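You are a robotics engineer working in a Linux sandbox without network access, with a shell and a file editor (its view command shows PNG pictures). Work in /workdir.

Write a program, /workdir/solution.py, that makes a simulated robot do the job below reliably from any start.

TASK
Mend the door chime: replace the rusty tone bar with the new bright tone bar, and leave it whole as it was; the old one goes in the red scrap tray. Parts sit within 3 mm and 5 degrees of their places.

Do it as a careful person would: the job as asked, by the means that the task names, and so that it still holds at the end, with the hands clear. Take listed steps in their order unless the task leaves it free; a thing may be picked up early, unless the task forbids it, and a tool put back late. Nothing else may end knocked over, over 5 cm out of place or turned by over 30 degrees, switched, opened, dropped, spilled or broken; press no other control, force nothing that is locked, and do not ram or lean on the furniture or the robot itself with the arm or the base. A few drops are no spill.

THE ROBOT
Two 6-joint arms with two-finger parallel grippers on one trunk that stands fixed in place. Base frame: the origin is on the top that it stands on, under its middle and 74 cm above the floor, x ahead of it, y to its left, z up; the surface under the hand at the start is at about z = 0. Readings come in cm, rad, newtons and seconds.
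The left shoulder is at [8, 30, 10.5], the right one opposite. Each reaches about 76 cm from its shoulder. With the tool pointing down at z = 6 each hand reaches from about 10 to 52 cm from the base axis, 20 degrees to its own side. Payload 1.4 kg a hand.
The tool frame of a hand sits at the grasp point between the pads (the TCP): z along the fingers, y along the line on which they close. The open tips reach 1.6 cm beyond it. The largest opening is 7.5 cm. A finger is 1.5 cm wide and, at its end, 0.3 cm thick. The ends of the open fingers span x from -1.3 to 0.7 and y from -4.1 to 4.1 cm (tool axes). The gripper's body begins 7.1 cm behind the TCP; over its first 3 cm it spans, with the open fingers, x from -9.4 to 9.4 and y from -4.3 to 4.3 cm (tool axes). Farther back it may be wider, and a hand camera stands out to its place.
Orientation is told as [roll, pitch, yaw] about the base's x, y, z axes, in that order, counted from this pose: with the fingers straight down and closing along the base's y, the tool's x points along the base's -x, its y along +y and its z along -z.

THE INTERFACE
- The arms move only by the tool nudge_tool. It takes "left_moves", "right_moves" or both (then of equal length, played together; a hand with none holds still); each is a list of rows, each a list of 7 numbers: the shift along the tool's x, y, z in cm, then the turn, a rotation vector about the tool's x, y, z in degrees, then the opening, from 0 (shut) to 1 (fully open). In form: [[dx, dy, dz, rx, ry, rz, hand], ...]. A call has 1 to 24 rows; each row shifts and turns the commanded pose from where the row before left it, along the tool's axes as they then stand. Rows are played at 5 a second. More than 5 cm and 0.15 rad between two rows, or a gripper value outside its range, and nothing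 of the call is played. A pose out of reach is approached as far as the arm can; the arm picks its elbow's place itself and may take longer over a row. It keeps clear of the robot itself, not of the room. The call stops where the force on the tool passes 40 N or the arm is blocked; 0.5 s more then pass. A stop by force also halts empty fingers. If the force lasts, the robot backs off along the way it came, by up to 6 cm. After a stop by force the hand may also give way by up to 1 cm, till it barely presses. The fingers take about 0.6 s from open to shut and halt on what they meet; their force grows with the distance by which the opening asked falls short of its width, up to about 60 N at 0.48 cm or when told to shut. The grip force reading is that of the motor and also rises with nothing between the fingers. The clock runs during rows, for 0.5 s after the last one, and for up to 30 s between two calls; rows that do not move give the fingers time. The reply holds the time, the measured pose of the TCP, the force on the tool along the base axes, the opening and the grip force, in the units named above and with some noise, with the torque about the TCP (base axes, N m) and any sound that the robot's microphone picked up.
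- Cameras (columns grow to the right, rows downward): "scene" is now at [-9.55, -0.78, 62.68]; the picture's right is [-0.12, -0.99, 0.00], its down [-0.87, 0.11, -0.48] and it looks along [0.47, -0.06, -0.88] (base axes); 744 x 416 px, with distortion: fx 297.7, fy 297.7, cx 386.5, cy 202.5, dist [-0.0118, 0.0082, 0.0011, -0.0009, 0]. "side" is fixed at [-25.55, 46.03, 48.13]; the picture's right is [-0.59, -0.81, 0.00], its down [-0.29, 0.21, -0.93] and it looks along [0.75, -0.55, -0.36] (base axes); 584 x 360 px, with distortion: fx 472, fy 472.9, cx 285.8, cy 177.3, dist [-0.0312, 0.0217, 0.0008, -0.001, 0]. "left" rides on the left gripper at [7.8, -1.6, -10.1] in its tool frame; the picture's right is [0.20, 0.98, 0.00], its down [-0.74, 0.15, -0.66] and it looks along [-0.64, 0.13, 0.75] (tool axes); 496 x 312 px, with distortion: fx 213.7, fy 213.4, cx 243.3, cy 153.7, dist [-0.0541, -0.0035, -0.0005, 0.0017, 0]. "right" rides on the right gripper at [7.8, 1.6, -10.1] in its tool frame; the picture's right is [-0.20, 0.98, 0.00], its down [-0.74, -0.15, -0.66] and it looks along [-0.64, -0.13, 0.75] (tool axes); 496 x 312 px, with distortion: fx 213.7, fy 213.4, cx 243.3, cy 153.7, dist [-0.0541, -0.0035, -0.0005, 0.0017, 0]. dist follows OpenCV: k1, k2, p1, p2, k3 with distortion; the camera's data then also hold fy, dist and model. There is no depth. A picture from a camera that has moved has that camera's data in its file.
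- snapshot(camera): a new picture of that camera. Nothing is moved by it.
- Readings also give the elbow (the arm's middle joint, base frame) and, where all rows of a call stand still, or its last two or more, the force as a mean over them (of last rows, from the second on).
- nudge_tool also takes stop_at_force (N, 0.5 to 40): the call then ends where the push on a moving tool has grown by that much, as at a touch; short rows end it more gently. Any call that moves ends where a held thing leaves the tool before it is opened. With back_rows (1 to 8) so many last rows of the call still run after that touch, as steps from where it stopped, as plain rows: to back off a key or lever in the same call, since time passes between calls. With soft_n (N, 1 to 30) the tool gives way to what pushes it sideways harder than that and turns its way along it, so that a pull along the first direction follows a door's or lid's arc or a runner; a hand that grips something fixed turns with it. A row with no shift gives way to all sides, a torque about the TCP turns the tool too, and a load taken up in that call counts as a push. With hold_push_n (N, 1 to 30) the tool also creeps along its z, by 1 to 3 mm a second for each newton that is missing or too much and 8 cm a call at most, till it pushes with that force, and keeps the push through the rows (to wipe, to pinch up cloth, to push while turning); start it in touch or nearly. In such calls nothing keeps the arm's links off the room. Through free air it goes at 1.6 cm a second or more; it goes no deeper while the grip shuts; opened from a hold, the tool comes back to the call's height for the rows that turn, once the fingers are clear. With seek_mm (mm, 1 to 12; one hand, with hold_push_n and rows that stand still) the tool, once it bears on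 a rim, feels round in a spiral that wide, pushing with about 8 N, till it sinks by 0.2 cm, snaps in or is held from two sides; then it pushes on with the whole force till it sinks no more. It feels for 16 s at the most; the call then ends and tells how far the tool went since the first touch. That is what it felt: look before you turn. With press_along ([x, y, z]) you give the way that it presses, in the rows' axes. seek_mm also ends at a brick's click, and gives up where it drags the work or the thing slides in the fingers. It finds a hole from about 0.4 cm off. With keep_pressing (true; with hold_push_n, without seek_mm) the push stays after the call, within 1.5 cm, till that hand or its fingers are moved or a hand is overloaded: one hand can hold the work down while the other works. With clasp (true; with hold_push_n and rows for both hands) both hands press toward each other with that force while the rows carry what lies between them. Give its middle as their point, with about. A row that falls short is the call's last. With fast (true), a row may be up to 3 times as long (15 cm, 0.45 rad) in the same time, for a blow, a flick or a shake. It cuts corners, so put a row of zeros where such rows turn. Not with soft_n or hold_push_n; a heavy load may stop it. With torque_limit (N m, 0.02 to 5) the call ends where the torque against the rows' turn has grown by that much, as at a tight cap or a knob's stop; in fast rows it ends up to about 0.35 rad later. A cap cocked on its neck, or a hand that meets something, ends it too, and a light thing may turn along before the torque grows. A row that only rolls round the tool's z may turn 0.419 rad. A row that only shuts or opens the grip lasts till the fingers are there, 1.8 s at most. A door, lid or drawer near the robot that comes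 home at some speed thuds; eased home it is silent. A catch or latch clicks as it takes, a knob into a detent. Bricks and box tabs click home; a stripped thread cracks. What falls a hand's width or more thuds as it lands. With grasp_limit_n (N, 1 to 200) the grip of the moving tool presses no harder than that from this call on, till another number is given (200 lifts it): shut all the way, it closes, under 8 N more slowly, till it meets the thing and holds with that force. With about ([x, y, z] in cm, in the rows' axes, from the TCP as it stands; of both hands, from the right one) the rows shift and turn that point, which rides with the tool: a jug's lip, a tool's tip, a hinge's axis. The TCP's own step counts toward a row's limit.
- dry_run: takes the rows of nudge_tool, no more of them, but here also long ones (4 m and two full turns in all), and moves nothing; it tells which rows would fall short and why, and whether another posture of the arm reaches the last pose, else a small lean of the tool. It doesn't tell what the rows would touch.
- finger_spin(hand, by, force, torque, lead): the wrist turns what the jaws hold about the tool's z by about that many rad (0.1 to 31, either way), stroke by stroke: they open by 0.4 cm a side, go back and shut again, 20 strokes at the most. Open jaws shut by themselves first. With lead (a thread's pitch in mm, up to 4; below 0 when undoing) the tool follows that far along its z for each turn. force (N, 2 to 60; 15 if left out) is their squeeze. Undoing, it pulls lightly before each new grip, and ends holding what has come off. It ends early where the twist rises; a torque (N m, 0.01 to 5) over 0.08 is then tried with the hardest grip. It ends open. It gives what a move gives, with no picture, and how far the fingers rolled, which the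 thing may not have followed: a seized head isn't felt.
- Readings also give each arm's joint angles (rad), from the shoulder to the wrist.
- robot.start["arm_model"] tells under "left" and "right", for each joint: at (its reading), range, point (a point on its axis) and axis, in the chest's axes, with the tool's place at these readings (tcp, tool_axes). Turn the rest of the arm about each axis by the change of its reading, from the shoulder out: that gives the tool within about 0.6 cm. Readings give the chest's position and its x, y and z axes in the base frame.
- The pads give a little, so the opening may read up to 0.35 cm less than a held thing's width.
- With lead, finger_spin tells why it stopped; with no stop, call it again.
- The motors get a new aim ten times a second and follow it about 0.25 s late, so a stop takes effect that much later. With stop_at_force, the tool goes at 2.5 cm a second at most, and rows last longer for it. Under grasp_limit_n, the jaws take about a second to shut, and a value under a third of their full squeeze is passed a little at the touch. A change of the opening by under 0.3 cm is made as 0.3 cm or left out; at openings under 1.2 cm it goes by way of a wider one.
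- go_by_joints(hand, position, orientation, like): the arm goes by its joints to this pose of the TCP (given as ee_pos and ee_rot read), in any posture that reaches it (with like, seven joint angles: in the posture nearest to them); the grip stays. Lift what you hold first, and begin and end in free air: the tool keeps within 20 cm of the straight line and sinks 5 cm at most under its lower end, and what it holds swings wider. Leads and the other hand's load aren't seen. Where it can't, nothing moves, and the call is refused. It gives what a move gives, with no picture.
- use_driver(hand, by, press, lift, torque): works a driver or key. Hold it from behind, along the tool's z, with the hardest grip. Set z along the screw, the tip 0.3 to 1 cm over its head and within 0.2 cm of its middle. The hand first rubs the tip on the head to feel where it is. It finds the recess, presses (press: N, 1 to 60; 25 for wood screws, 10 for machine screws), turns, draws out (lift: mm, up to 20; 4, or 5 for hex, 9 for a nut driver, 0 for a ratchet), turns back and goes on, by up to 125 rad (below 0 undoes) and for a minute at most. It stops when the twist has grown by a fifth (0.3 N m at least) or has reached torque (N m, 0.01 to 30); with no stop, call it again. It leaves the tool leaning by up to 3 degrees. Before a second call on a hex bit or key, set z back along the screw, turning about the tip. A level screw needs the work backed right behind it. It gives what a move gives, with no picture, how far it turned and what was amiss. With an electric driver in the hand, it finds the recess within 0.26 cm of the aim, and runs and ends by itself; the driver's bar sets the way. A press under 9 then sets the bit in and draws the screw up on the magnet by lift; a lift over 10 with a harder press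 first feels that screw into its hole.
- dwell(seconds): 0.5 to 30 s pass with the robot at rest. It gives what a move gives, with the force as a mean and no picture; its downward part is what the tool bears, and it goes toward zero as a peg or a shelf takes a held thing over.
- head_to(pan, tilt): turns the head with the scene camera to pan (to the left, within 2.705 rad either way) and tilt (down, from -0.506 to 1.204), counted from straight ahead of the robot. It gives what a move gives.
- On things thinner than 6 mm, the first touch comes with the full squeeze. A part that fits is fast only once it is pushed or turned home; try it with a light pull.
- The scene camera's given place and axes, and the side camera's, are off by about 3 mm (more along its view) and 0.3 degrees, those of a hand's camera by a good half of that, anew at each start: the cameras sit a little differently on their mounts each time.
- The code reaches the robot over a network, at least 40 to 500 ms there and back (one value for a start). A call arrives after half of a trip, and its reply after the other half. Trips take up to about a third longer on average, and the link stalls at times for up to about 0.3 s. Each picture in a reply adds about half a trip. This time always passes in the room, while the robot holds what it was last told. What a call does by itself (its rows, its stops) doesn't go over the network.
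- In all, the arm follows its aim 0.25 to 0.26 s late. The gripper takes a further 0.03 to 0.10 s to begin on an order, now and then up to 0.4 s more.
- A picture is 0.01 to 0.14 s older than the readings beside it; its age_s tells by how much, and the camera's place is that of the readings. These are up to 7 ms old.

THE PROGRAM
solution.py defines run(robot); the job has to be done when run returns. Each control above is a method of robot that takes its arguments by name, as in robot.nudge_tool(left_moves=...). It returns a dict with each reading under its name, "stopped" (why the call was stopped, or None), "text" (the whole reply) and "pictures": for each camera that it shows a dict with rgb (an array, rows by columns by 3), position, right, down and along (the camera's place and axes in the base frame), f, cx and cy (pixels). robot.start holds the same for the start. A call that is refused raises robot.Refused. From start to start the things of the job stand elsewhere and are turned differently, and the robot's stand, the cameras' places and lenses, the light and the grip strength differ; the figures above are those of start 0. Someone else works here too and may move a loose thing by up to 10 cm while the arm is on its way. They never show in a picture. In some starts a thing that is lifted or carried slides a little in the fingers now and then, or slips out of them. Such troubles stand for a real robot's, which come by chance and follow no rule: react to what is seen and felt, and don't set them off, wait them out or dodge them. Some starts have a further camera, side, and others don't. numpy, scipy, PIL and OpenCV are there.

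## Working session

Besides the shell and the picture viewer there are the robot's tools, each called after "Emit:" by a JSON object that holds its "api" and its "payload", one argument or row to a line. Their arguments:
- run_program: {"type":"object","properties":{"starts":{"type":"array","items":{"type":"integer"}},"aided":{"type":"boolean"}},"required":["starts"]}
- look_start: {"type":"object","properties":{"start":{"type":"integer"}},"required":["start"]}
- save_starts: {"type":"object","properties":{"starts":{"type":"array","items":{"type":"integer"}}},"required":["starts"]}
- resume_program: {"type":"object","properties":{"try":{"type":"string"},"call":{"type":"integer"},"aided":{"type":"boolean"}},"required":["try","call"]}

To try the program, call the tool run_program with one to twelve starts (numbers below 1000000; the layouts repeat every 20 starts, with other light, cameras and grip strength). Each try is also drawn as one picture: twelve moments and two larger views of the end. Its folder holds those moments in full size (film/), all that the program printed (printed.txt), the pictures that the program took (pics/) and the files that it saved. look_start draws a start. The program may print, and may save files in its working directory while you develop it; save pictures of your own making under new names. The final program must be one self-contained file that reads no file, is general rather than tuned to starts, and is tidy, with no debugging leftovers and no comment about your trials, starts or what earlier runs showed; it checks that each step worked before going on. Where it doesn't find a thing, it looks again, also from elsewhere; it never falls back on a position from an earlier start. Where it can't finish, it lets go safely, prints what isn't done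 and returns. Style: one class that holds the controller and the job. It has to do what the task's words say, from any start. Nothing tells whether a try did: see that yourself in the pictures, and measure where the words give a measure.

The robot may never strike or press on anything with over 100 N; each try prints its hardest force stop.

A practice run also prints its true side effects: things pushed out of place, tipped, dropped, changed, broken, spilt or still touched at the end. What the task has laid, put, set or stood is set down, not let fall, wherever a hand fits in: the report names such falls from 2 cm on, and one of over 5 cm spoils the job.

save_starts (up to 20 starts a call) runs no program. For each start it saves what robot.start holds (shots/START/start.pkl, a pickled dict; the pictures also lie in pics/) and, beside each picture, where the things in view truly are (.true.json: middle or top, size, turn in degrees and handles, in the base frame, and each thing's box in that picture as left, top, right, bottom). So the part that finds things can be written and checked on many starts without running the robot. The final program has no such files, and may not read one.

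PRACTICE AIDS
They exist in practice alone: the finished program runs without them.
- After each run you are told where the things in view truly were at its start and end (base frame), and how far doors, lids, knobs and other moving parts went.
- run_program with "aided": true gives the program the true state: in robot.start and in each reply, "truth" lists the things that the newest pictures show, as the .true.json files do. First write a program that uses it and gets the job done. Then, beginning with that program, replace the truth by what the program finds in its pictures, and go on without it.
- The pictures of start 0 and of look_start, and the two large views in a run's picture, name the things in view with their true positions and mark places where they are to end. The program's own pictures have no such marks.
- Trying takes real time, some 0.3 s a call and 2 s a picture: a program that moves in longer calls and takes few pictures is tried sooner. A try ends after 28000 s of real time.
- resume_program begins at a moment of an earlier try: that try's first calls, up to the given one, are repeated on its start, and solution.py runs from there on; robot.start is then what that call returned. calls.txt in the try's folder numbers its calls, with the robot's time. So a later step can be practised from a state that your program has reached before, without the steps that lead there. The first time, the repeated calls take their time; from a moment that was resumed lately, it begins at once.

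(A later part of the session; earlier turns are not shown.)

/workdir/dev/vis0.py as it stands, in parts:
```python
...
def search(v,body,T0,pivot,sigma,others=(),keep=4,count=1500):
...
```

```bash
cd /workdir && grep -n "MISHAP\|STOP\|HEARD" runs/012_start32/log.txt; awk '$1>=20 && $1<=52' runs/012_start32/log.txt | cut -c1-170
```

```text
15: 12   HEARD pop
55: 52  59.1 MISHAP the keeper is not where it was set down
104: 83 102.0 MISHAP the keeper is not where it was set down
213:122 184.6 MISHAP the keeper is nowhere to be seen
323:162 268.9 MISHAP the keeper is nowhere to be seen
447:206 361.6 MISHAP the keeper is nowhere to be seen
 23  26.9 look right sc 0.94 sup 142 x [0.08 -0.08 -0.01][-0.0 -0.0 0.0] g [0.8 0.7 0.7]
 23  26.9 see cover sc 1.00 sup 318 at [-17.93 1.89 0.05][0.1 0.1 0.5] x [-0.05 -0.03 0.05][0.1 0.1 0.1]
 24  29.9 move r tip [-4.12 3.96 7.91] lead [0.17 -0.00 -0.03] F [-0.1 0.1 1.0] w 3.25 off [-0.13 -0.03 0.03]
 25  29.9 look right sc 0.94 sup 177 x [-0.05 0.03 0.05][-0.1 -0.1 0.0] g [0.8 0.8 0.8]
 26  31.3 move r tip [-4.02 4.05 6.01] lead [0.01 -0.01 -0.25] F [-0.3 -0.5 0.2] w 3.25 off [-0.03 0.05 0.23]
 27  31.3 look right sc 0.96 sup 187 x [0.01 -0.02 0.01][-0.1 -0.1 0.1] g [0.8 0.8 0.8]
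 28  32.4 settled r tip [-3.98 4.04 5.88] lead [0.00 -0.05 -0.32] F [0.5 0.3 1.0] w 2.65 off [0.01 0.04 0.09]
 29  33.4 sink r tip [-4.01 3.95 5.20] lead [0.03 0.01 -0.25] F [-0.8 -0.7 -0.4] w 2.65 off [-0.01 -0.04 0.92]
 30  34.4 sink r tip [-3.97 4.00 4.61] lead [0.01 -0.00 -0.26] F [1.2 0.7 -0.3] w 2.65 off [0.02 -0.00 0.32]
 31  35.1 sink r tip [-3.89 3.98 4.35] lead [-0.09 0.02 -0.26] F [0.0 0.0 0.9] w 2.65 off [0.11 -0.02 0.06]
 32  36.1 gripped r tip [-3.99 4.02 4.37] lead [-0.00 -0.02 -0.28] F [-0.3 -0.9 1.0] w 1.50 
 33  36.1 look right sc 0.97 sup 166 x [-0.00 -0.02 0.03][-0.1 -0.1 0.1] g [0.8 0.8 0.8]
 34  37.4 pull r tip [-4.02 3.99 4.42] lead [0.01 -0.00 0.29] F [-0.7 -0.8 -3.2] w 1.50 thing [-4.02 3.98 3.93][-0.0 0.1 0.0] 
 35  38.5 pull r tip [-4.04 3.97 4.45] lead [0.02 0.01 0.85] F [-0.3 -0.6 -3.6] w 1.50 thing [-4.04 3.96 3.95][-0.4 0.4 0.0] 
 36  39.5 pull r tip [-4.06 3.92 4.47] lead [0.03 0.05 1.42] F [-1.7 -0.4 -8.6] w 1.50 thing [-4.06 3.90 3.97][-0.8 0.8 0.2] 
 37  40.7 pull r tip [-4.08 3.88 4.49] lead [0.04 0.08 1.99] F [-0.7 -0.9 -10.1] w 1.50 thing [-4.09 3.86 3.99][-1.1 1.2 0.1] 
 38  41.8 pull r tip [-4.09 3.88 4.51] lead [0.04 0.07 2.56] F [-0.3 -0.6 -12.8] w 1.50 thing [-4.10 3.86 4.02][-1.4 1.6 0.2] 
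 39  42.8 pull r tip [-4.15 3.90 4.54] lead [0.09 0.04 3.12] F [0.0 -1.5 -16.3] w 1.50 thing [-4.16 3.88 4.05][-1.7 2.0 0.2] 
 40  43.8 pull r tip [-4.12 3.90 4.70] lead [0.05 0.03 3.56] F [-0.6 -1.5 -15.1] w 1.50 thing [-4.14 3.87 4.20][-2.1 2.4 0.3] 
 41  44.8 pull r tip [-4.06 3.88 4.92] lead [-0.01 0.04 3.93] F [-0.2 -1.1 -15.9] w 1.50 thing [-4.09 3.85 4.42][-2.5 2.7 0.3] 
 42  45.7 pull r tip [-4.05 3.86 5.20] lead [-0.03 0.05 4.24] F [-0.2 -1.3 -19.2] w 1.50 thing [-4.08 3.83 4.70][-2.7 3.0 0.3] 
 43  47.7 move r tip [-4.07 3.95 4.56] lead [0.02 0.02 1.55] F [1.2 1.9 -3.6] w 1.50 thing [-4.09 3.93 4.07][-1.4 1.7 0.3] off [-0.02 -0.02 -1.58]
 44  50.1 move r tip [-3.92 4.27 4.62] lead [3.71 3.61 -1.07] F [-4.8 -4.5 -2.4] w 1.55 thing [-3.99 4.19 4.13][-7.8 7.5 -0.8] off [-3.73 -3.60 0.90]
 45  50.1 look right sc 0.90 sup 139 x [-0.28 -0.12 -0.05][0.1 -0.5 0.1] g [0.8 0.7 0.7]
 45  50.1 see keeper sc 0.70 sup 9 at [-4.10 3.84 4.14][-8.3 7.7 -0.7] x [0.02 0.00 0.05][-0.0 -0.0 0.0]
 46  52.6 sink r tip [0.66 7.10 4.78] lead [-1.95 -0.20 -0.61] F [-4.8 -6.1 -4.5] w 1.48 thing [0.65 7.02 4.34][-6.9 3.7 -2.6] off [0.78 -0.83 2.83]
 47  53.5 sink r tip [0.61 7.13 4.76] lead [-2.44 0.35 -0.99] F [-0.5 -6.2 -0.9] w 1.48 thing [0.60 7.06 4.32][-7.2 3.5 -2.4] off [0.72 -0.79 2.81]
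 48  54.6 sink r tip [0.56 7.16 4.75] lead [-2.88 0.85 -1.38] F [-1.3 -8.1 -1.5] w 1.48 thing [0.55 7.08 4.31][-8.1 2.7 -2.2] off [0.65 -0.74 2.80]
 52  59.1 look right sc 0.20 sup 32 x [0.02 0.11 -0.06][-0.0 -0.1 -0.0] g [0.8 0.7 0.7]
 52  59.1 see keeper sc 0.43 sup 16 at [0.61 7.34 2.50][0.0 0.0 -0.9] x [-0.17 0.20 0.00][0.0 0.0 -0.0]
 52  59.1 MISHAP the keeper is not where it was set down
```

```bash
cd /workdir && grep  "MISHAP\|STOP\|HEARD" runs/012_start20/log.txt; grep " look " runs/012_start20/log.txt | awk '$6<0.8' | head -8 | cut -c1-120
```

```text
 12   HEARD pop
 41   HEARD pop
 66   HEARD pop
175   HEARD snap
213   HEARD snap
368 343.4 MISHAP the cover does not go on
399 389.4 MISHAP the fingers did not get down beside the cover
414 404.1 MISHAP the fingers did not get down beside the cover
431   STOP stopped in row 18 (right hand): the held thing left the tool; the commanded pose is now the measured one
431 426.2 MISHAP the cover slipped out of the fingers
456 469.7 MISHAP the cover is nowhere to be seen
 93  97.6 look right sc 0.31 sup 4 x [-0.22 -0.10 -0.18][0.4 -0.4 -0.1] g [0.8 0.8 0.9]
 95  99.3 look right sc 0.29 sup 3 x [-0.17 -0.12 -0.20][0.4 -0.3 -0.1] g [0.7 0.8 0.8]
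107 113.7 look right sc 0.35 sup 4 x [-0.01 0.09 -0.01][-0.1 0.0 0.0] g [0.8 0.8 0.9]
109 115.2 look right sc 0.35 sup 4 x [-0.01 0.08 -0.01][-0.1 0.0 0.0] g [0.7 0.7 0.7]
114 118.9 look right sc 0.41 sup 4 x [-0.00 0.08 -0.01][-0.0 0.0 0.0] g [0.7 0.7 0.8]
246 247.4 look right sc 0.67 sup 7 x [0.01 0.05 0.04][-0.1 0.0 0.0] g [0.9 0.9 0.9]
251 251.9 look right sc 0.58 sup 7 x [0.01 0.05 0.04][-0.1 0.0 0.0] g [0.9 0.8 0.9]
259 258.4 look right sc 0.27 sup 3 x [0.01 0.00 0.01][-0.0 0.0 0.0] g [0.8 0.8 0.8]
```

```bash
cd /workdir && cat > dev/forces.py <<'E'
import sys,re,glob
for d in sorted(sum([glob.glob('runs/'+a+'*') for a in sys.argv[1:]],[])):
    out=[]; last=[]
    for l in open(d+'/log.txt'):
        m=re.search(r' (pull|push) . tip.*F \[(\S+) (\S+) (\S+)\]',l)
        if m: last.append(float(m.group(4)))
        if 'HEARD' in l: out.append(l.split()[-1]+' '+'/'.join('%.0f'%x for x in last[-2:])); last=[]
        if ' gripped ' in l: last=[]
    print(d[5:],' | '.join(out))
E
python3 dev/forces.py 009 010 011 012; awk '$1>=214 && $1<=292' runs/012_start20/log.txt | cut -c1-170 | grep -v "sink r"
```

```text
009_start20 pop -5
009_start26 pop -6
009_start28 pop -4/-7
009_start32 pop -3/-7
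010_start20 pop -5 | pop -9/-9 | pop -3/-7 | pop 
010_start26 pop -4 | pop -12/-16 | pop -4/-9 | pop 
010_start28 pop -5 | pop -5/-9 | pop -3/-7
010_start32 pop -4/-7 | pop -17/-19 | pop -5/-7
011_start20 pop -6 | pop -8/-13 | pop -8/-11 | snap 6/12 | snap 8/11 | snap 20/22
011_start26 pop -5 | pop -9/-15 | pop -4/-8 | snap 8/12 | snap 14/17 | snap 20/23
011_start28 pop -4 | pop -7/-6 | pop -5/-6
011_start32 pop -4/-7 | pop -17/-18 | pop -2/-8 | snap 7/11 | snap 14/15 | snap 15/18
012_start20 pop -5 | pop -9/-12 | pop -3/-8 | snap 22/26 | snap 15/18
012_start22 pop -4 | pop -8/-12 | pop -15/-18 | snap 20/27 | snap 20/26 | snap 8/12
012_start26 pop -6 | pop -10/-16 | pop -5/-9
012_start27 pop -2/-8 | pop -15/-18 | pop -11/-15 | snap 17/24 | snap 10/15 | snap 11/17
012_start28 pop -6 | pop -6/-10 | pop -2/-7 | snap 7/13 | snap 13/15 | snap 10/12
012_start32 pop -4
215 216.4 move r tip [-17.70 6.75 7.87] lead [-0.16 -0.08 0.33] F [0.9 0.2 0.3] w 5.17 off [0.16 0.08 -0.33]
216 216.4 look right sc 1.00 sup 92 x [-0.05 -0.04 -0.07][0.1 -0.1 -0.1] g [0.8 0.8 0.7]
216 216.4 see cover sc 0.51 sup 170 at [-17.91 6.64 0.14][0.1 0.3 -0.1] x [-0.03 -0.05 0.10][-0.2 0.1 -0.2]
216 216.4 see cover sc 0.14 sup 44 at [-21.20 1.56 -0.17][-5.6 3.6 83.5] x [-0.82 -0.27 -0.19][-1.8 5.8 3.5]
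216 216.4 see cover sc 0.29 sup 97 at [-17.89 11.30 0.11][-0.2 0.4 -0.2] x [-2.08 0.07 0.11][-0.2 0.4 14.7]
217 219.7 move r tip [-17.94 -0.13 13.44] lead [0.08 -0.12 0.63] F [0.5 0.5 0.2] w 7.49 off [-0.06 0.17 -0.56]
218 219.7 look right sc 1.00 sup 144 x [0.27 -0.11 0.03][-0.2 0.2 0.1] g [0.8 0.8 0.8]
218 219.7 see cover sc 0.84 sup 304 at [-17.84 -0.52 0.10][0.2 0.2 0.1] x [0.03 -1.73 0.10][0.2 0.2 0.1]
218 219.7 see cover sc 0.90 sup 186 at [-17.83 -7.65 0.07][0.2 0.2 0.1] x [0.43 1.18 0.07][0.2 0.2 5.0]
219 222.5 move r tip [-17.57 -7.75 7.99] lead [-0.12 -0.10 0.21] F [-0.3 0.2 0.3] w 5.17 off [0.24 -0.06 -0.24]
220 222.5 look right sc 0.97 sup 85 x [0.04 -0.04 0.00][0.0 0.0 0.1] g [0.7 0.7 0.6]
220 222.5 see cover sc 0.74 sup 248 at [-17.87 -6.23 0.02][0.2 0.1 -0.1] x [-0.04 1.42 -0.05][-0.0 -0.1 -0.1]
221 224.3 move r tip [-17.68 -6.29 5.95] lead [-0.15 0.00 0.13] F [2.0 0.7 0.3] w 5.17 off [0.18 -0.03 -0.14]
222 224.3 look right sc 0.93 sup 69 x [-0.07 0.04 0.02][-0.1 -0.0 -0.1] g [0.7 0.7 0.7]
222 224.3 see cover sc 0.78 sup 253 at [-17.85 -5.67 0.00][0.1 -0.0 0.0] x [0.01 0.57 -0.02][-0.1 -0.1 0.1]
224 226.7 settled r tip [-17.82 -5.55 6.00] lead [-0.06 -0.03 0.36] F [1.2 -0.3 0.2] w 4.68 off [0.03 0.13 -0.06]
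229 231.3 gripped r tip [-17.88 -5.66 4.45] lead [-0.05 -0.13 0.17] F [-0.7 -1.6 0.1] w 3.56 
230 231.3 look right sc 0.96 sup 107 x [-0.08 0.00 -0.02][-0.1 -0.0 -0.1] g [0.8 0.7 0.7]
230 231.3 see cover sc 0.76 sup 238 at [-17.95 -5.70 0.00][0.1 0.0 -0.2] x [-0.10 -0.03 0.00][-0.0 0.0 -0.2]
231 236.7 move r tip [-0.00 -0.03 8.18] lead [0.01 0.06 -0.15] F [0.1 1.9 3.2] w 3.56 thing [-0.01 -0.04 3.76][-0.4 0.0 -0.2] off [-0.00 0.00 0.16]
232 236.7 look right sc 1.00 sup 8 x [0.00 0.01 0.01][-0.0 0.0 -0.0] g [0.9 0.9 0.8]
232 236.7 see cover sc 0.75 sup 240 at [-0.10 0.04 3.73][-0.8 -0.1 -0.2] x [0.02 0.00 0.01][-0.5 -0.0 0.0]
238 242.3 settled r tip [-0.07 0.07 7.78] lead [0.51 -0.58 -2.35] F [0.7 3.2 11.5] w 3.56 thing [-0.03 0.13 3.37][0.4 -0.3 -0.1] off [-0.06 0.09 0.27]
239 242.3 look right sc 1.00 sup 8 x [0.01 0.05 0.04][-0.1 0.0 0.0] g [0.9 0.9 0.8]
239 242.3 see cover sc 0.77 sup 252 at [-0.11 0.09 3.41][-3.0 -0.3 -0.2] x [0.01 0.11 0.04][-4.0 0.1 -0.1]
245 247.4 settled r tip [0.03 0.01 7.44] lead [0.37 -1.70 -3.03] F [-0.9 1.7 15.7] w 3.56 thing [0.04 0.33 3.07][1.0 0.0 -0.3] off [0.04 0.23 -0.04]
246 247.4 look right sc 0.67 sup 7 x [0.01 0.05 0.04][-0.1 0.0 0.0] g [0.9 0.9 0.9]
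246 247.4 see cover sc 0.77 sup 261 at [0.01 0.01 3.04][-5.9 -0.1 -0.8] x [0.02 0.14 -0.04][-11.0 0.0 -0.6]
251 251.9 look right sc 0.58 sup 7 x [0.01 0.05 0.04][-0.1 0.0 0.0] g [0.9 0.8 0.9]
251 251.9 see cover sc 0.78 sup 266 at [0.02 0.30 2.99][-5.9 0.0 -0.7] x [0.02 0.48 -0.10][-11.9 0.1 -0.5]
258 258.4 settled r tip [0.35 -1.03 7.67] lead [-1.57 -0.30 -2.78] F [-0.6 1.2 14.1] w 3.56 thing [0.43 -0.23 3.24][-0.4 -1.0 -0.1] off [0.33 -0.18 0.15]
259 258.4 look right sc 0.27 sup 3 x [0.01 0.00 0.01][-0.0 0.0 0.0] g [0.8 0.8 0.8]
259 258.4 see cover sc 0.78 sup 283 at [0.41 -0.89 3.22][-3.2 -1.7 0.4] x [0.04 -0.01 -0.08][-14.7 -0.5 -0.4]
265 264.2 settled r tip [0.22 -0.63 7.68] lead [-3.11 1.41 -2.87] F [-0.1 -3.5 14.3] w 3.56 thing [0.31 -0.21 3.24][-0.1 -0.9 0.0] off [0.21 -0.20 0.14]
266 264.2 look right sc 0.26 sup 3 x [-0.00 -0.00 -0.00][0.0 -0.0 -0.0] g [0.8 0.8 0.8]
266 264.2 see cover sc 0.79 sup 284 at [0.26 -0.05 3.18][-3.1 -1.2 0.4] x [0.04 0.35 -0.15][-17.8 -0.8 0.1]
271 268.2 look right sc 0.26 sup 3 x [0.00 0.00 0.00][-0.0 0.0 0.0] g [0.8 0.8 0.8]
271 268.2 see cover sc 0.78 sup 280 at [0.25 -0.06 3.19][-3.1 -1.4 0.4] x [0.04 0.29 -0.15][-18.2 -0.7 0.0]
278 274.2 settled r tip [0.02 -0.55 7.71] lead [-3.58 0.57 -2.47] F [2.1 -1.2 10.9] w 3.56 thing [0.04 0.32 3.25][0.6 -0.1 0.2] off [0.04 0.14 0.14]
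279 274.2 look right sc 0.26 sup 3 x [0.02 -0.00 0.01][-0.0 0.1 0.0] g [0.8 0.8 0.8]
279 274.2 see cover sc 0.76 sup 293 at [0.00 -0.35 3.20][-3.7 -0.2 0.4] x [0.04 -0.11 -0.21][-22.6 -0.9 0.6]
282 277.1 settled r tip [0.02 -0.44 7.75] lead [-3.74 0.61 -2.58] F [2.4 -1.9 11.3] w 3.56 thing [0.05 0.08 3.25][-0.2 -0.2 0.2] off [0.04 -0.02 0.15]
283 277.1 look right sc 0.25 sup 3 x [0.02 -0.00 0.01][-0.0 0.1 0.0] g [0.7 0.7 0.6]
283 277.1 see cover sc 0.35 sup 126 at [0.02 0.39 3.27][4.5 0.7 -3.6] x [0.08 0.02 -0.22][-18.0 0.9 -3.0]
288 281.1 look right sc 0.19 sup 2 x [0.01 -0.00 0.01][-0.0 0.0 0.0] g [0.7 0.6 0.6]
288 281.1 see cover sc 0.33 sup 116 at [-0.05 0.46 3.29][4.7 0.6 -3.8] x [0.09 -0.01 -0.21][-18.7 0.8 -3.2]
```

```bash
cd /workdir && NC=2 SC=1.4 python3 dev/replay.py 012_start20 216 218 222 232 | tail -1; awk '$1>=20 && $1<=25' runs/012_start20/log.txt | grep see | cut -c1-150
```

```text
 22  26.4 see cover sc 1.00 sup 315 at [-17.87 6.70 0.03][0.2 0.2 0.1] x [-0.11 -0.00 0.03][0.2 0.2 0.1]
```

View /tmp/a.png

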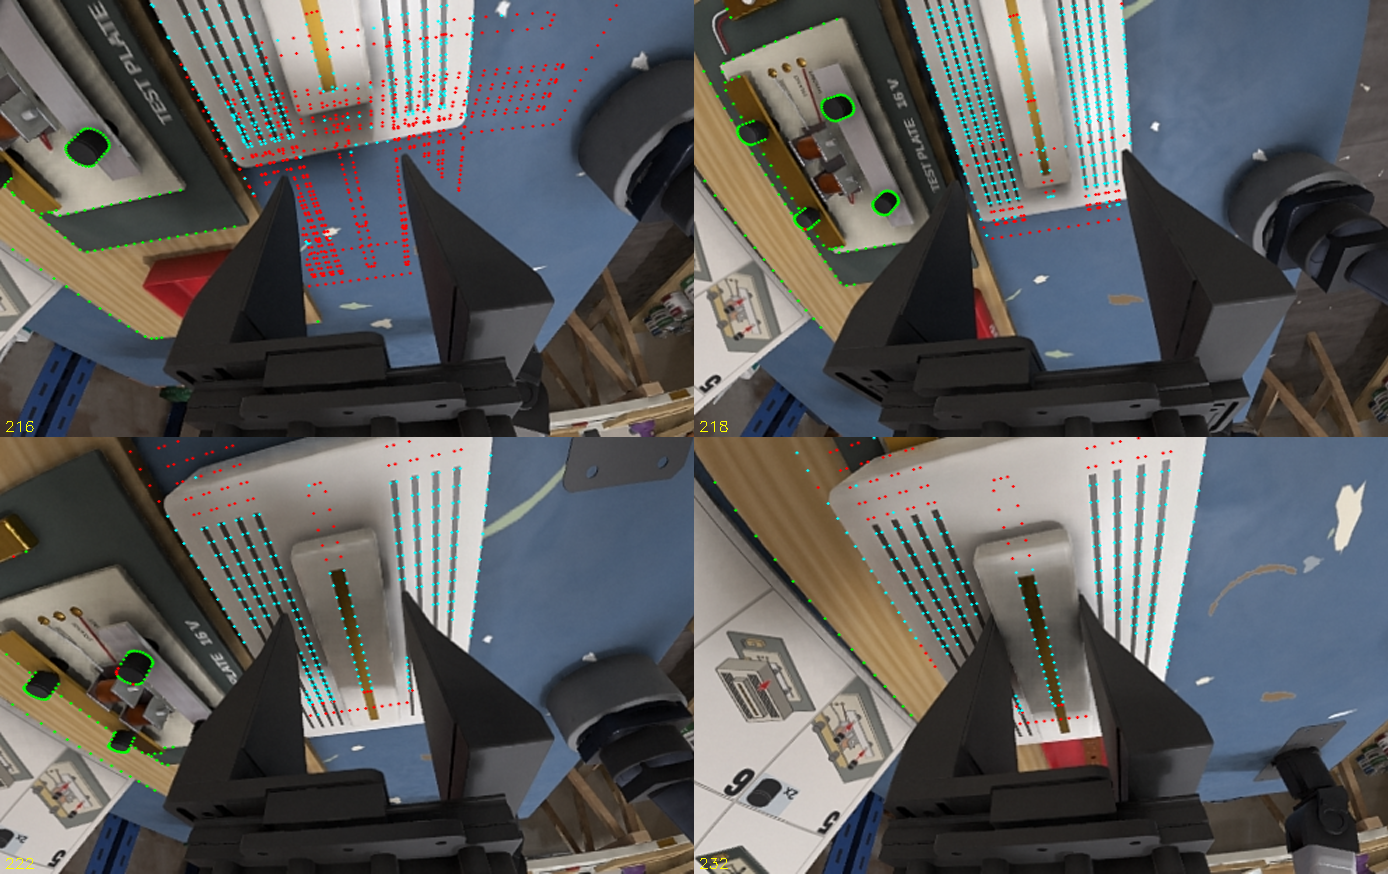

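```bash
cd /workdir && for r in 012_start26 012_start27; do grep -B3 -A1 "STOP" runs/$r/log.txt | cut -c1-175; done; echo; awk '$1>=160 && $1<=176' runs/012_start20/log.txt | cut -c1-150
```

```text
 91  94.8 pull r tip [-4.19 -0.09 3.94] lead [0.11 0.07 0.36] F [0.0 -0.3 -0.6] w 2.11 thing [-4.18 -0.03 4.25][-0.1 0.5 0.1] 
 92  96.1 pull r tip [-4.21 -0.13 4.50] lead [0.13 0.12 0.40] F [-0.1 -0.5 -1.1] w 2.11 thing [-4.21 -0.07 4.81][-0.1 0.5 -0.1] 
 93  96.9 move r tip [-4.19 -0.11 5.02] lead [0.14 0.04 0.31] F [-0.6 0.1 -1.2] w 2.11 thing [-4.19 -0.05 5.33][-0.3 0.5 -0.1] off [-0.15 -0.04 -0.32]
 94   STOP stopped in row 11 (right hand): the held thing left the tool; the commanded pose is now the measured one
 94  99.7 MISHAP the rusty bar slipped out of the fingers
--
131 144.1 gripped r tip [-2.60 -25.52 1.68] lead [-0.08 0.09 -0.16] F [0.6 -0.7 1.4] w 2.11 
132 144.1 look right sc 0.78 sup 9 x [-0.00 0.04 0.01][-0.0 0.0 0.0] g [0.9 0.9 1.0]
132 144.1 see bright bar sc 0.96 sup 52 at [-2.55 -25.56 2.13][-1.5 -0.3 -0.3] x [0.05 -0.02 -0.01][0.1 0.0 -0.3]
133   STOP stopped in row 6 (right hand): the held thing left the tool; the commanded pose is now the measured one
133 146.1 MISHAP the bright bar slipped out of the fingers
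--
178 191.7 gripped r tip [-0.03 5.45 2.80] lead [0.07 -0.03 -0.20] F [-0.1 0.6 1.8] w 1.40 
179 191.7 look right sc 1.00 sup 124 x [-0.08 0.06 0.00][-0.1 0.0 -0.1] g [0.8 0.8 0.9]
179 191.7 see keeper sc 0.83 sup 5 at [0.13 5.42 2.50][0.0 0.0 -0.0] x [0.02 0.07 0.00][0.0 0.0 -0.0]
180   STOP stopped in row 11 (right hand): the held thing left the tool; the commanded pose is now the measured one
180 195.0 MISHAP the keeper slipped out of the fingers
114 116.8 gripped r tip [-2.55 -25.43 1.72] lead [-0.17 -0.24 -0.23] F [-0.4 0.1 1.0] w 2.11 
115 116.8 look right sc 0.67 sup 7 x [-0.01 0.05 0.01][-0.1 0.0 0.0] g [0.9 0.8 0.9]
115 116.8 see bright bar sc 0.99 sup 52 at [-2.59 -25.51 2.08][-1.3 -0.2 -0.2] x [-0.03 -0.04 -0.01][-0.0 0.0 -0.2]
116   STOP stopped in row 7 (right hand): the held thing left the tool; the commanded pose is now the measured one
116 118.9 MISHAP the bright bar slipped out of the fingers

160 161.2 sink r tip [-3.95 -4.07 4.11] lead [-0.15 0.03 -0.67] F [0.4 -0.7 6.6] w 1.51 thing [-3.94 -4.00 3.85][0.4 -0.6 0.2] off [0.04 -0.01 0.95]
161 162.0 sink r tip [-3.97 -3.99 4.07] lead [-0.14 -0.04 -0.93] F [0.0 1.5 8.6] w 1.51 thing [-3.97 -3.92 3.81][0.5 -0.7 0.3] off [0.01 0.06 0.91]
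163 163.0 look right sc 0.99 sup 108 x [-0.01 0.05 0.07][-0.1 0.1 -0.1] g [0.8 0.8 0.8]
163 163.0 see keeper sc 1.00 sup 11 at [-3.99 -3.98 3.97][0.6 -0.9 0.1] x [0.01 0.01 0.03][0.0 -0.0 0.0]
166 165.7 look right sc 1.00 sup 108 x [-0.01 0.00 0.02][-0.0 0.0 -0.1] g [0.8 0.8 0.8]
166 165.7 see keeper sc 1.00 sup 40 at [-3.99 -3.93 3.90][0.0 -0.0 0.0] x [0.01 0.07 0.00][0.0 -0.0 0.0]
168 168.0 move r tip [-3.96 -3.96 5.91] lead [-0.03 0.03 -0.02] F [-0.6 0.3 0.7] w 0.00 off [0.03 -0.03 0.01]
168 168.0 settled r tip [-3.96 -3.96 5.91] lead [-0.03 0.03 -0.02] F [-0.6 0.3 0.7] w 0.00 off [0.03 -0.03 0.01]
169 169.2 push r tip [-3.86 -3.96 5.61] lead [-0.14 0.05 -0.52] F [1.1 -0.4 6.0] w 0.00 
170 170.3 push r tip [-3.82 -3.98 5.49] lead [-0.21 0.09 -1.22] F [-0.2 0.2 8.5] w 0.00 
171 171.5 push r tip [-3.81 -3.99 5.43] lead [-0.26 0.12 -1.97] F [0.0 0.3 12.1] w 0.00 
172 172.7 push r tip [-3.80 -4.02 5.40] lead [-0.32 0.18 -2.74] F [-1.2 0.6 16.8] w 0.00 
173 173.9 push r tip [-3.80 -4.02 5.35] lead [-0.36 0.23 -3.50] F [-2.1 0.9 22.3] w 0.00 
174 175.1 push r tip [-3.79 -4.04 5.32] lead [-0.41 0.29 -4.28] F [-4.4 1.2 26.2] w 0.00 
175   HEARD snap
175 176.3 push r tip [-3.97 -4.14 4.80] lead [-0.28 0.42 -4.56] F [-4.9 0.4 28.0] w 0.00 
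```

```bash
cd /workdir && wc -l src/* dev/* solution.py && cat src/a_geom.py src/b_model.py
```

```text
    66 src/a_geom.py
   105 src/b_model.py
   322 src/c_vision.py
   610 src/d_job.py
    48 dev/ba.py
    44 dev/base.py
     1 dev/build.sh
    15 dev/draw.py
    29 dev/e1.py
    26 dev/e2.py
    42 dev/e3.py
    29 dev/err.py
    44 dev/fing.py
     9 dev/forces.py
    50 dev/hook.py
    28 dev/kin.py
    40 dev/m1.py
    26 dev/m2.py
    18 dev/model0.py
    10 dev/mont.py
    38 dev/replay.py
    15 dev/sol.py
    12 dev/t1.py
    21 dev/t2.py
    18 dev/t3.py
    17 dev/t5.py
   166 dev/vis0.py
     5 dev/z1.py
    17 dev/z2.py
    14 dev/z3.py
  1153 solution.py
  3038 total
"""Mend the door chime: cover off, keepers off, rusty bar to the scrap tray, then all back with the bright bar.

Lengths are in cm, poses are 4 x 4 matrices in the base frame. Things are found by fitting the edges of simple
solid models to the pictures; the same fits keep correcting the arms' readings.
"""
from itertools import product
from types import SimpleNamespace as Record

import cv2
import numpy as np
from numpy.linalg import inv, norm
from scipy.spatial.transform import Rotation

# ------------------------------------------------------------------------------------------------ geometry

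FINGERS_DOWN = np.diag([-1.0, 1.0, -1.0])


def pose(position=(0, 0, 0), axes=None):
    T = np.eye(4)
    T[:3, 3] = position
    if axes is not None:
        T[:3, :3] = axes
    return T


def flat_pose(position=(0, 0, 0), yaw=0.0):
    return pose(position, Rotation.from_euler("z", yaw).as_matrix())


def yaw_of(T):
    """Heading of a thing, told by its long (y) axis."""
    return np.arctan2(-T[0, 1], T[1, 1])


def lean_of(T):
    """Angle in degrees between a thing's z axis and the vertical."""
    return np.degrees(np.arccos(np.clip(T[2, 2], -1, 1)))


def raised(T, height):
    return pose((0, 0, height)) @ T


def apply(T, points):
    return np.asarray(points, float) @ T[:3, :3].T + T[:3, 3]


def twist(x):
    """The pose for a shift x[:3] and a rotation vector x[3:]."""
    return pose(x[:3], Rotation.from_rotvec(x[3:]).as_matrix())


def untwist(T):
    return np.r_[T[:3, 3], Rotation.from_matrix(T[:3, :3]).as_rotvec()]


def between(A, B, share):
    turn = Rotation.from_matrix(B[:3, :3] @ A[:3, :3].T).as_rotvec()
    return pose(A[:3, 3] + share * (B - A)[:3, 3], Rotation.from_rotvec(share * turn).as_matrix() @ A[:3, :3])


def spread(shifts, degrees):
    """Covariance of a twist from its standard deviations."""
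    return np.diag(np.r_[shifts, np.radians(degrees)] ** 2)


# -------------------------------------------------------------------------------------------------- models

TABLE, WOOD, SLATE, CREAM = (70, 100, 140), (165, 132, 82), (62, 74, 72), (175, 175, 163)
WHITE, RUBBER, BRASS, RUST = (195, 195, 200), (42, 42, 46), (125, 88, 18), (105, 55, 28)
STEEL, ZINC, RED = (185, 188, 210), (125, 125, 130), (160, 28, 38)


def block(half_x, half_y, z, colour, at=(0, 0), top=1.0, foot=0.0, shiny=False):
    """A box; top and foot weigh its upper edges and, where a side is in view, its lower ones.

    A shiny solid may show lighter or darker than what lies behind it.
    """
    return Record(low=np.array([at[0] - half_x, at[1] - half_y, z[0]], float), radius=0.0, top=top, foot=foot,
                  high=np.array([at[0] + half_x, at[1] + half_y, z[1]], float), colour=np.array(colour, float),
                  shiny=shiny)


def post(radius, z, colour, at=(0, 0), top=1.0, foot=0.0, shiny=False):
    """An upright cylinder; one of no height stands for a hole."""
    solid = block(radius, radius, z, colour, at, top, foot, shiny)
    solid.radius = radius
    return solid


def shifted(body, by):
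    return [Record(**{**vars(solid), "low": solid.low + by, "high": solid.high + by}) for solid in body]


def corners(solid):
    return np.array(list(product(*zip(solid.low, solid.high))))


BOARD_TOP, PLATE_TOP, BASE_TOP, BAR_SEAT, PIN_TOP = 1.2, 1.9, 2.5, 3.6, 5.05
BAR_THICKNESS, BAR_X, PIN_Y, COVER_SEAT, COVER_ROOF, TRAY_FLOOR = 0.3, -4.0, 4.0, 2.0, 4.2, 0.3
KEEPER_SEAT, KEEPER_MIDDLE, RESTS = BAR_SEAT + BAR_THICKNESS, np.array([0, 0, 0.75]), (-2.5, -25.5, 2.0)

# The repair board with what is fixed on it, in the chime's frame: origin on the table under its middle,
# y along the bars.
BENCH = [
    block(60, 90, (-1, 0), TABLE, top=0),
    block(13.2, 34.9, (0, BOARD_TOP), WOOD, (4, 0), top=0.5),
    block(8.5, 14.5, (BOARD_TOP, PLATE_TOP), SLATE),
    block(2.5, 0.9, (PLATE_TOP, 2.8), BRASS, (0, -12.6), top=0.2),
    post(0.5, (2.8, 3.3), WHITE, (0, -12.6), top=0),
    block(6.0, 9.47, (PLATE_TOP, BASE_TOP), CREAM),
    block(1.3, 2.8, (BASE_TOP, 5.0), ZINC, top=0),
    block(1.1, 8.0, (BAR_SEAT, KEEPER_SEAT), BRASS, (-BAR_X, 0)),
    *(post(0.78, (KEEPER_SEAT, 5.3), RUBBER, (-BAR_X, y), top=0.3) for y in (-PIN_Y, PIN_Y)),
    *(post(0.3, (BASE_TOP, PIN_TOP), ZINC, (BAR_X, y), top=0) for y in (-PIN_Y, PIN_Y)),
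    *(block(2.45, 0.35, (BOARD_TOP, RESTS[2]), WOOD, (RESTS[0], RESTS[1] + y), top=0) for y in (-2.2, 2.2)),
    block(1.0, 6.0, (BOARD_TOP, BOARD_TOP + 0.01), (185, 180, 150), (-7.85, -26.5), top=0),
]

# The loose things, each with its origin in the middle of its underside.
COVER = [
    block(6.43, 9.92, (0, COVER_ROOF), WHITE, top=0.4),
    block(1.8, 6.9, (COVER_ROOF, 5.6), WHITE, top=0),
    block(0.3, 6.0, (5.6, 5.62), BRASS),
    *(block(0.12, 8.5, (COVER_ROOF, COVER_ROOF + 0.01), RUBBER, (side * (2.8 + 0.8 * i), 0))
      for side in (-1, 1) for i in range(4)),
]
KEEPER = [post(0.78, (0, 1.4), RUBBER, foot=0.7)]
BAR_HOLES = [post(0.38, (BAR_THICKNESS, BAR_THICKNESS + 0.01), RUBBER, (0, y), top=0.4, shiny=True)
             for y in (-PIN_Y, PIN_Y)]
RUSTY_BAR = [block(1.1, 6.75, (0, BAR_THICKNESS), RUST, foot=0.6), *BAR_HOLES]
BRIGHT_BAR = [block(1.1, 6.75, (0, BAR_THICKNESS), STEEL, shiny=True), *BAR_HOLES]
TRAY = [
    block(5.5, 8.5, (0, TRAY_FLOOR), RED, top=0),
    *(block(0.2, 8.5, (0, 3.0), RED, (x, 0), foot=0.3) for x in (-5.3, 5.3)),
    *(block(5.5, 0.2, (0, 3.0), RED, (0, y), foot=0.3) for y in (-8.3, 8.3)),
]

# The hand, in the tool frame. The finger is the one at +y, measured from its gripping face.
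FINGERTIP = np.array([0.2, 0.0, 1.6])
FINGER_EDGES = np.array([[(0.70, 0.31, 1.06), (0.69, 0.64, -0.75)], [(0.69, 0.88, -1.56), (0.67, 2.11, -4.47)],
                         [(-3.90, 0.12, -2.28), (-1.60, -0.02, 0.20)]])
FINGER_HULL = np.array([(0.7, 0, 1.6), (-0.3, 0, 1.6), (0.7, 0.3, 1.55), (-0.3, 0.3, 1.55), (0.7, 0.5, 0.3),
                        (-1.6, 0, 0.2), (0.7, 0.8, -1), (-3.3, 0.1, -1.7), (0.7, 2.5, -5.3), (0.7, 2.5, -7),
                        (0.7, 0, -7), (-5.0, 0.1, -3.6), (-4.4, 2.5, -6.3), (-4.4, 0, -7)])
PALM_HULL = np.array(list(product((-3, 0.8), (-4.8, 4.8), (-6.4, -9))))
CAMERA_HULL = np.array(list(product((6.5, 9.4), (-3.5, 0, 3.5), (-8.5, -12))))


def fingers(width):
    return [(FINGER_HULL + [0, width / 2, 0]) * [1, side, 1] for side in (-1, 1)]


def hand_pose(tip, yaw, tilt):
    """The tool's pose with its fingertips at tip and its body leaning by tilt degrees to the camera's side."""
    axes = Rotation.from_euler("ZY", [yaw, -np.radians(tilt)]).as_matrix() @ FINGERS_DOWN
    return pose(tip - axes @ FINGERTIP, axes)


def top_level(scene, points, grow=0.0):
    """The height of the highest solid within grow of each point's place; scene holds (body, pose)."""
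    level = np.zeros(points.shape[:-1])
    for body, T in scene:
        back = flat_pose(yaw=-yaw_of(T))
        places = points[..., :2] @ back[:2, :2].T
        for solid in body:
            box = apply(back @ T, corners(solid))
            inside = ((places > box.min(0)[:2] - grow) & (places < box.max(0)[:2] + grow)).all(-1)
            level = np.maximum(level, inside * box[:, 2].max())
    return level
```

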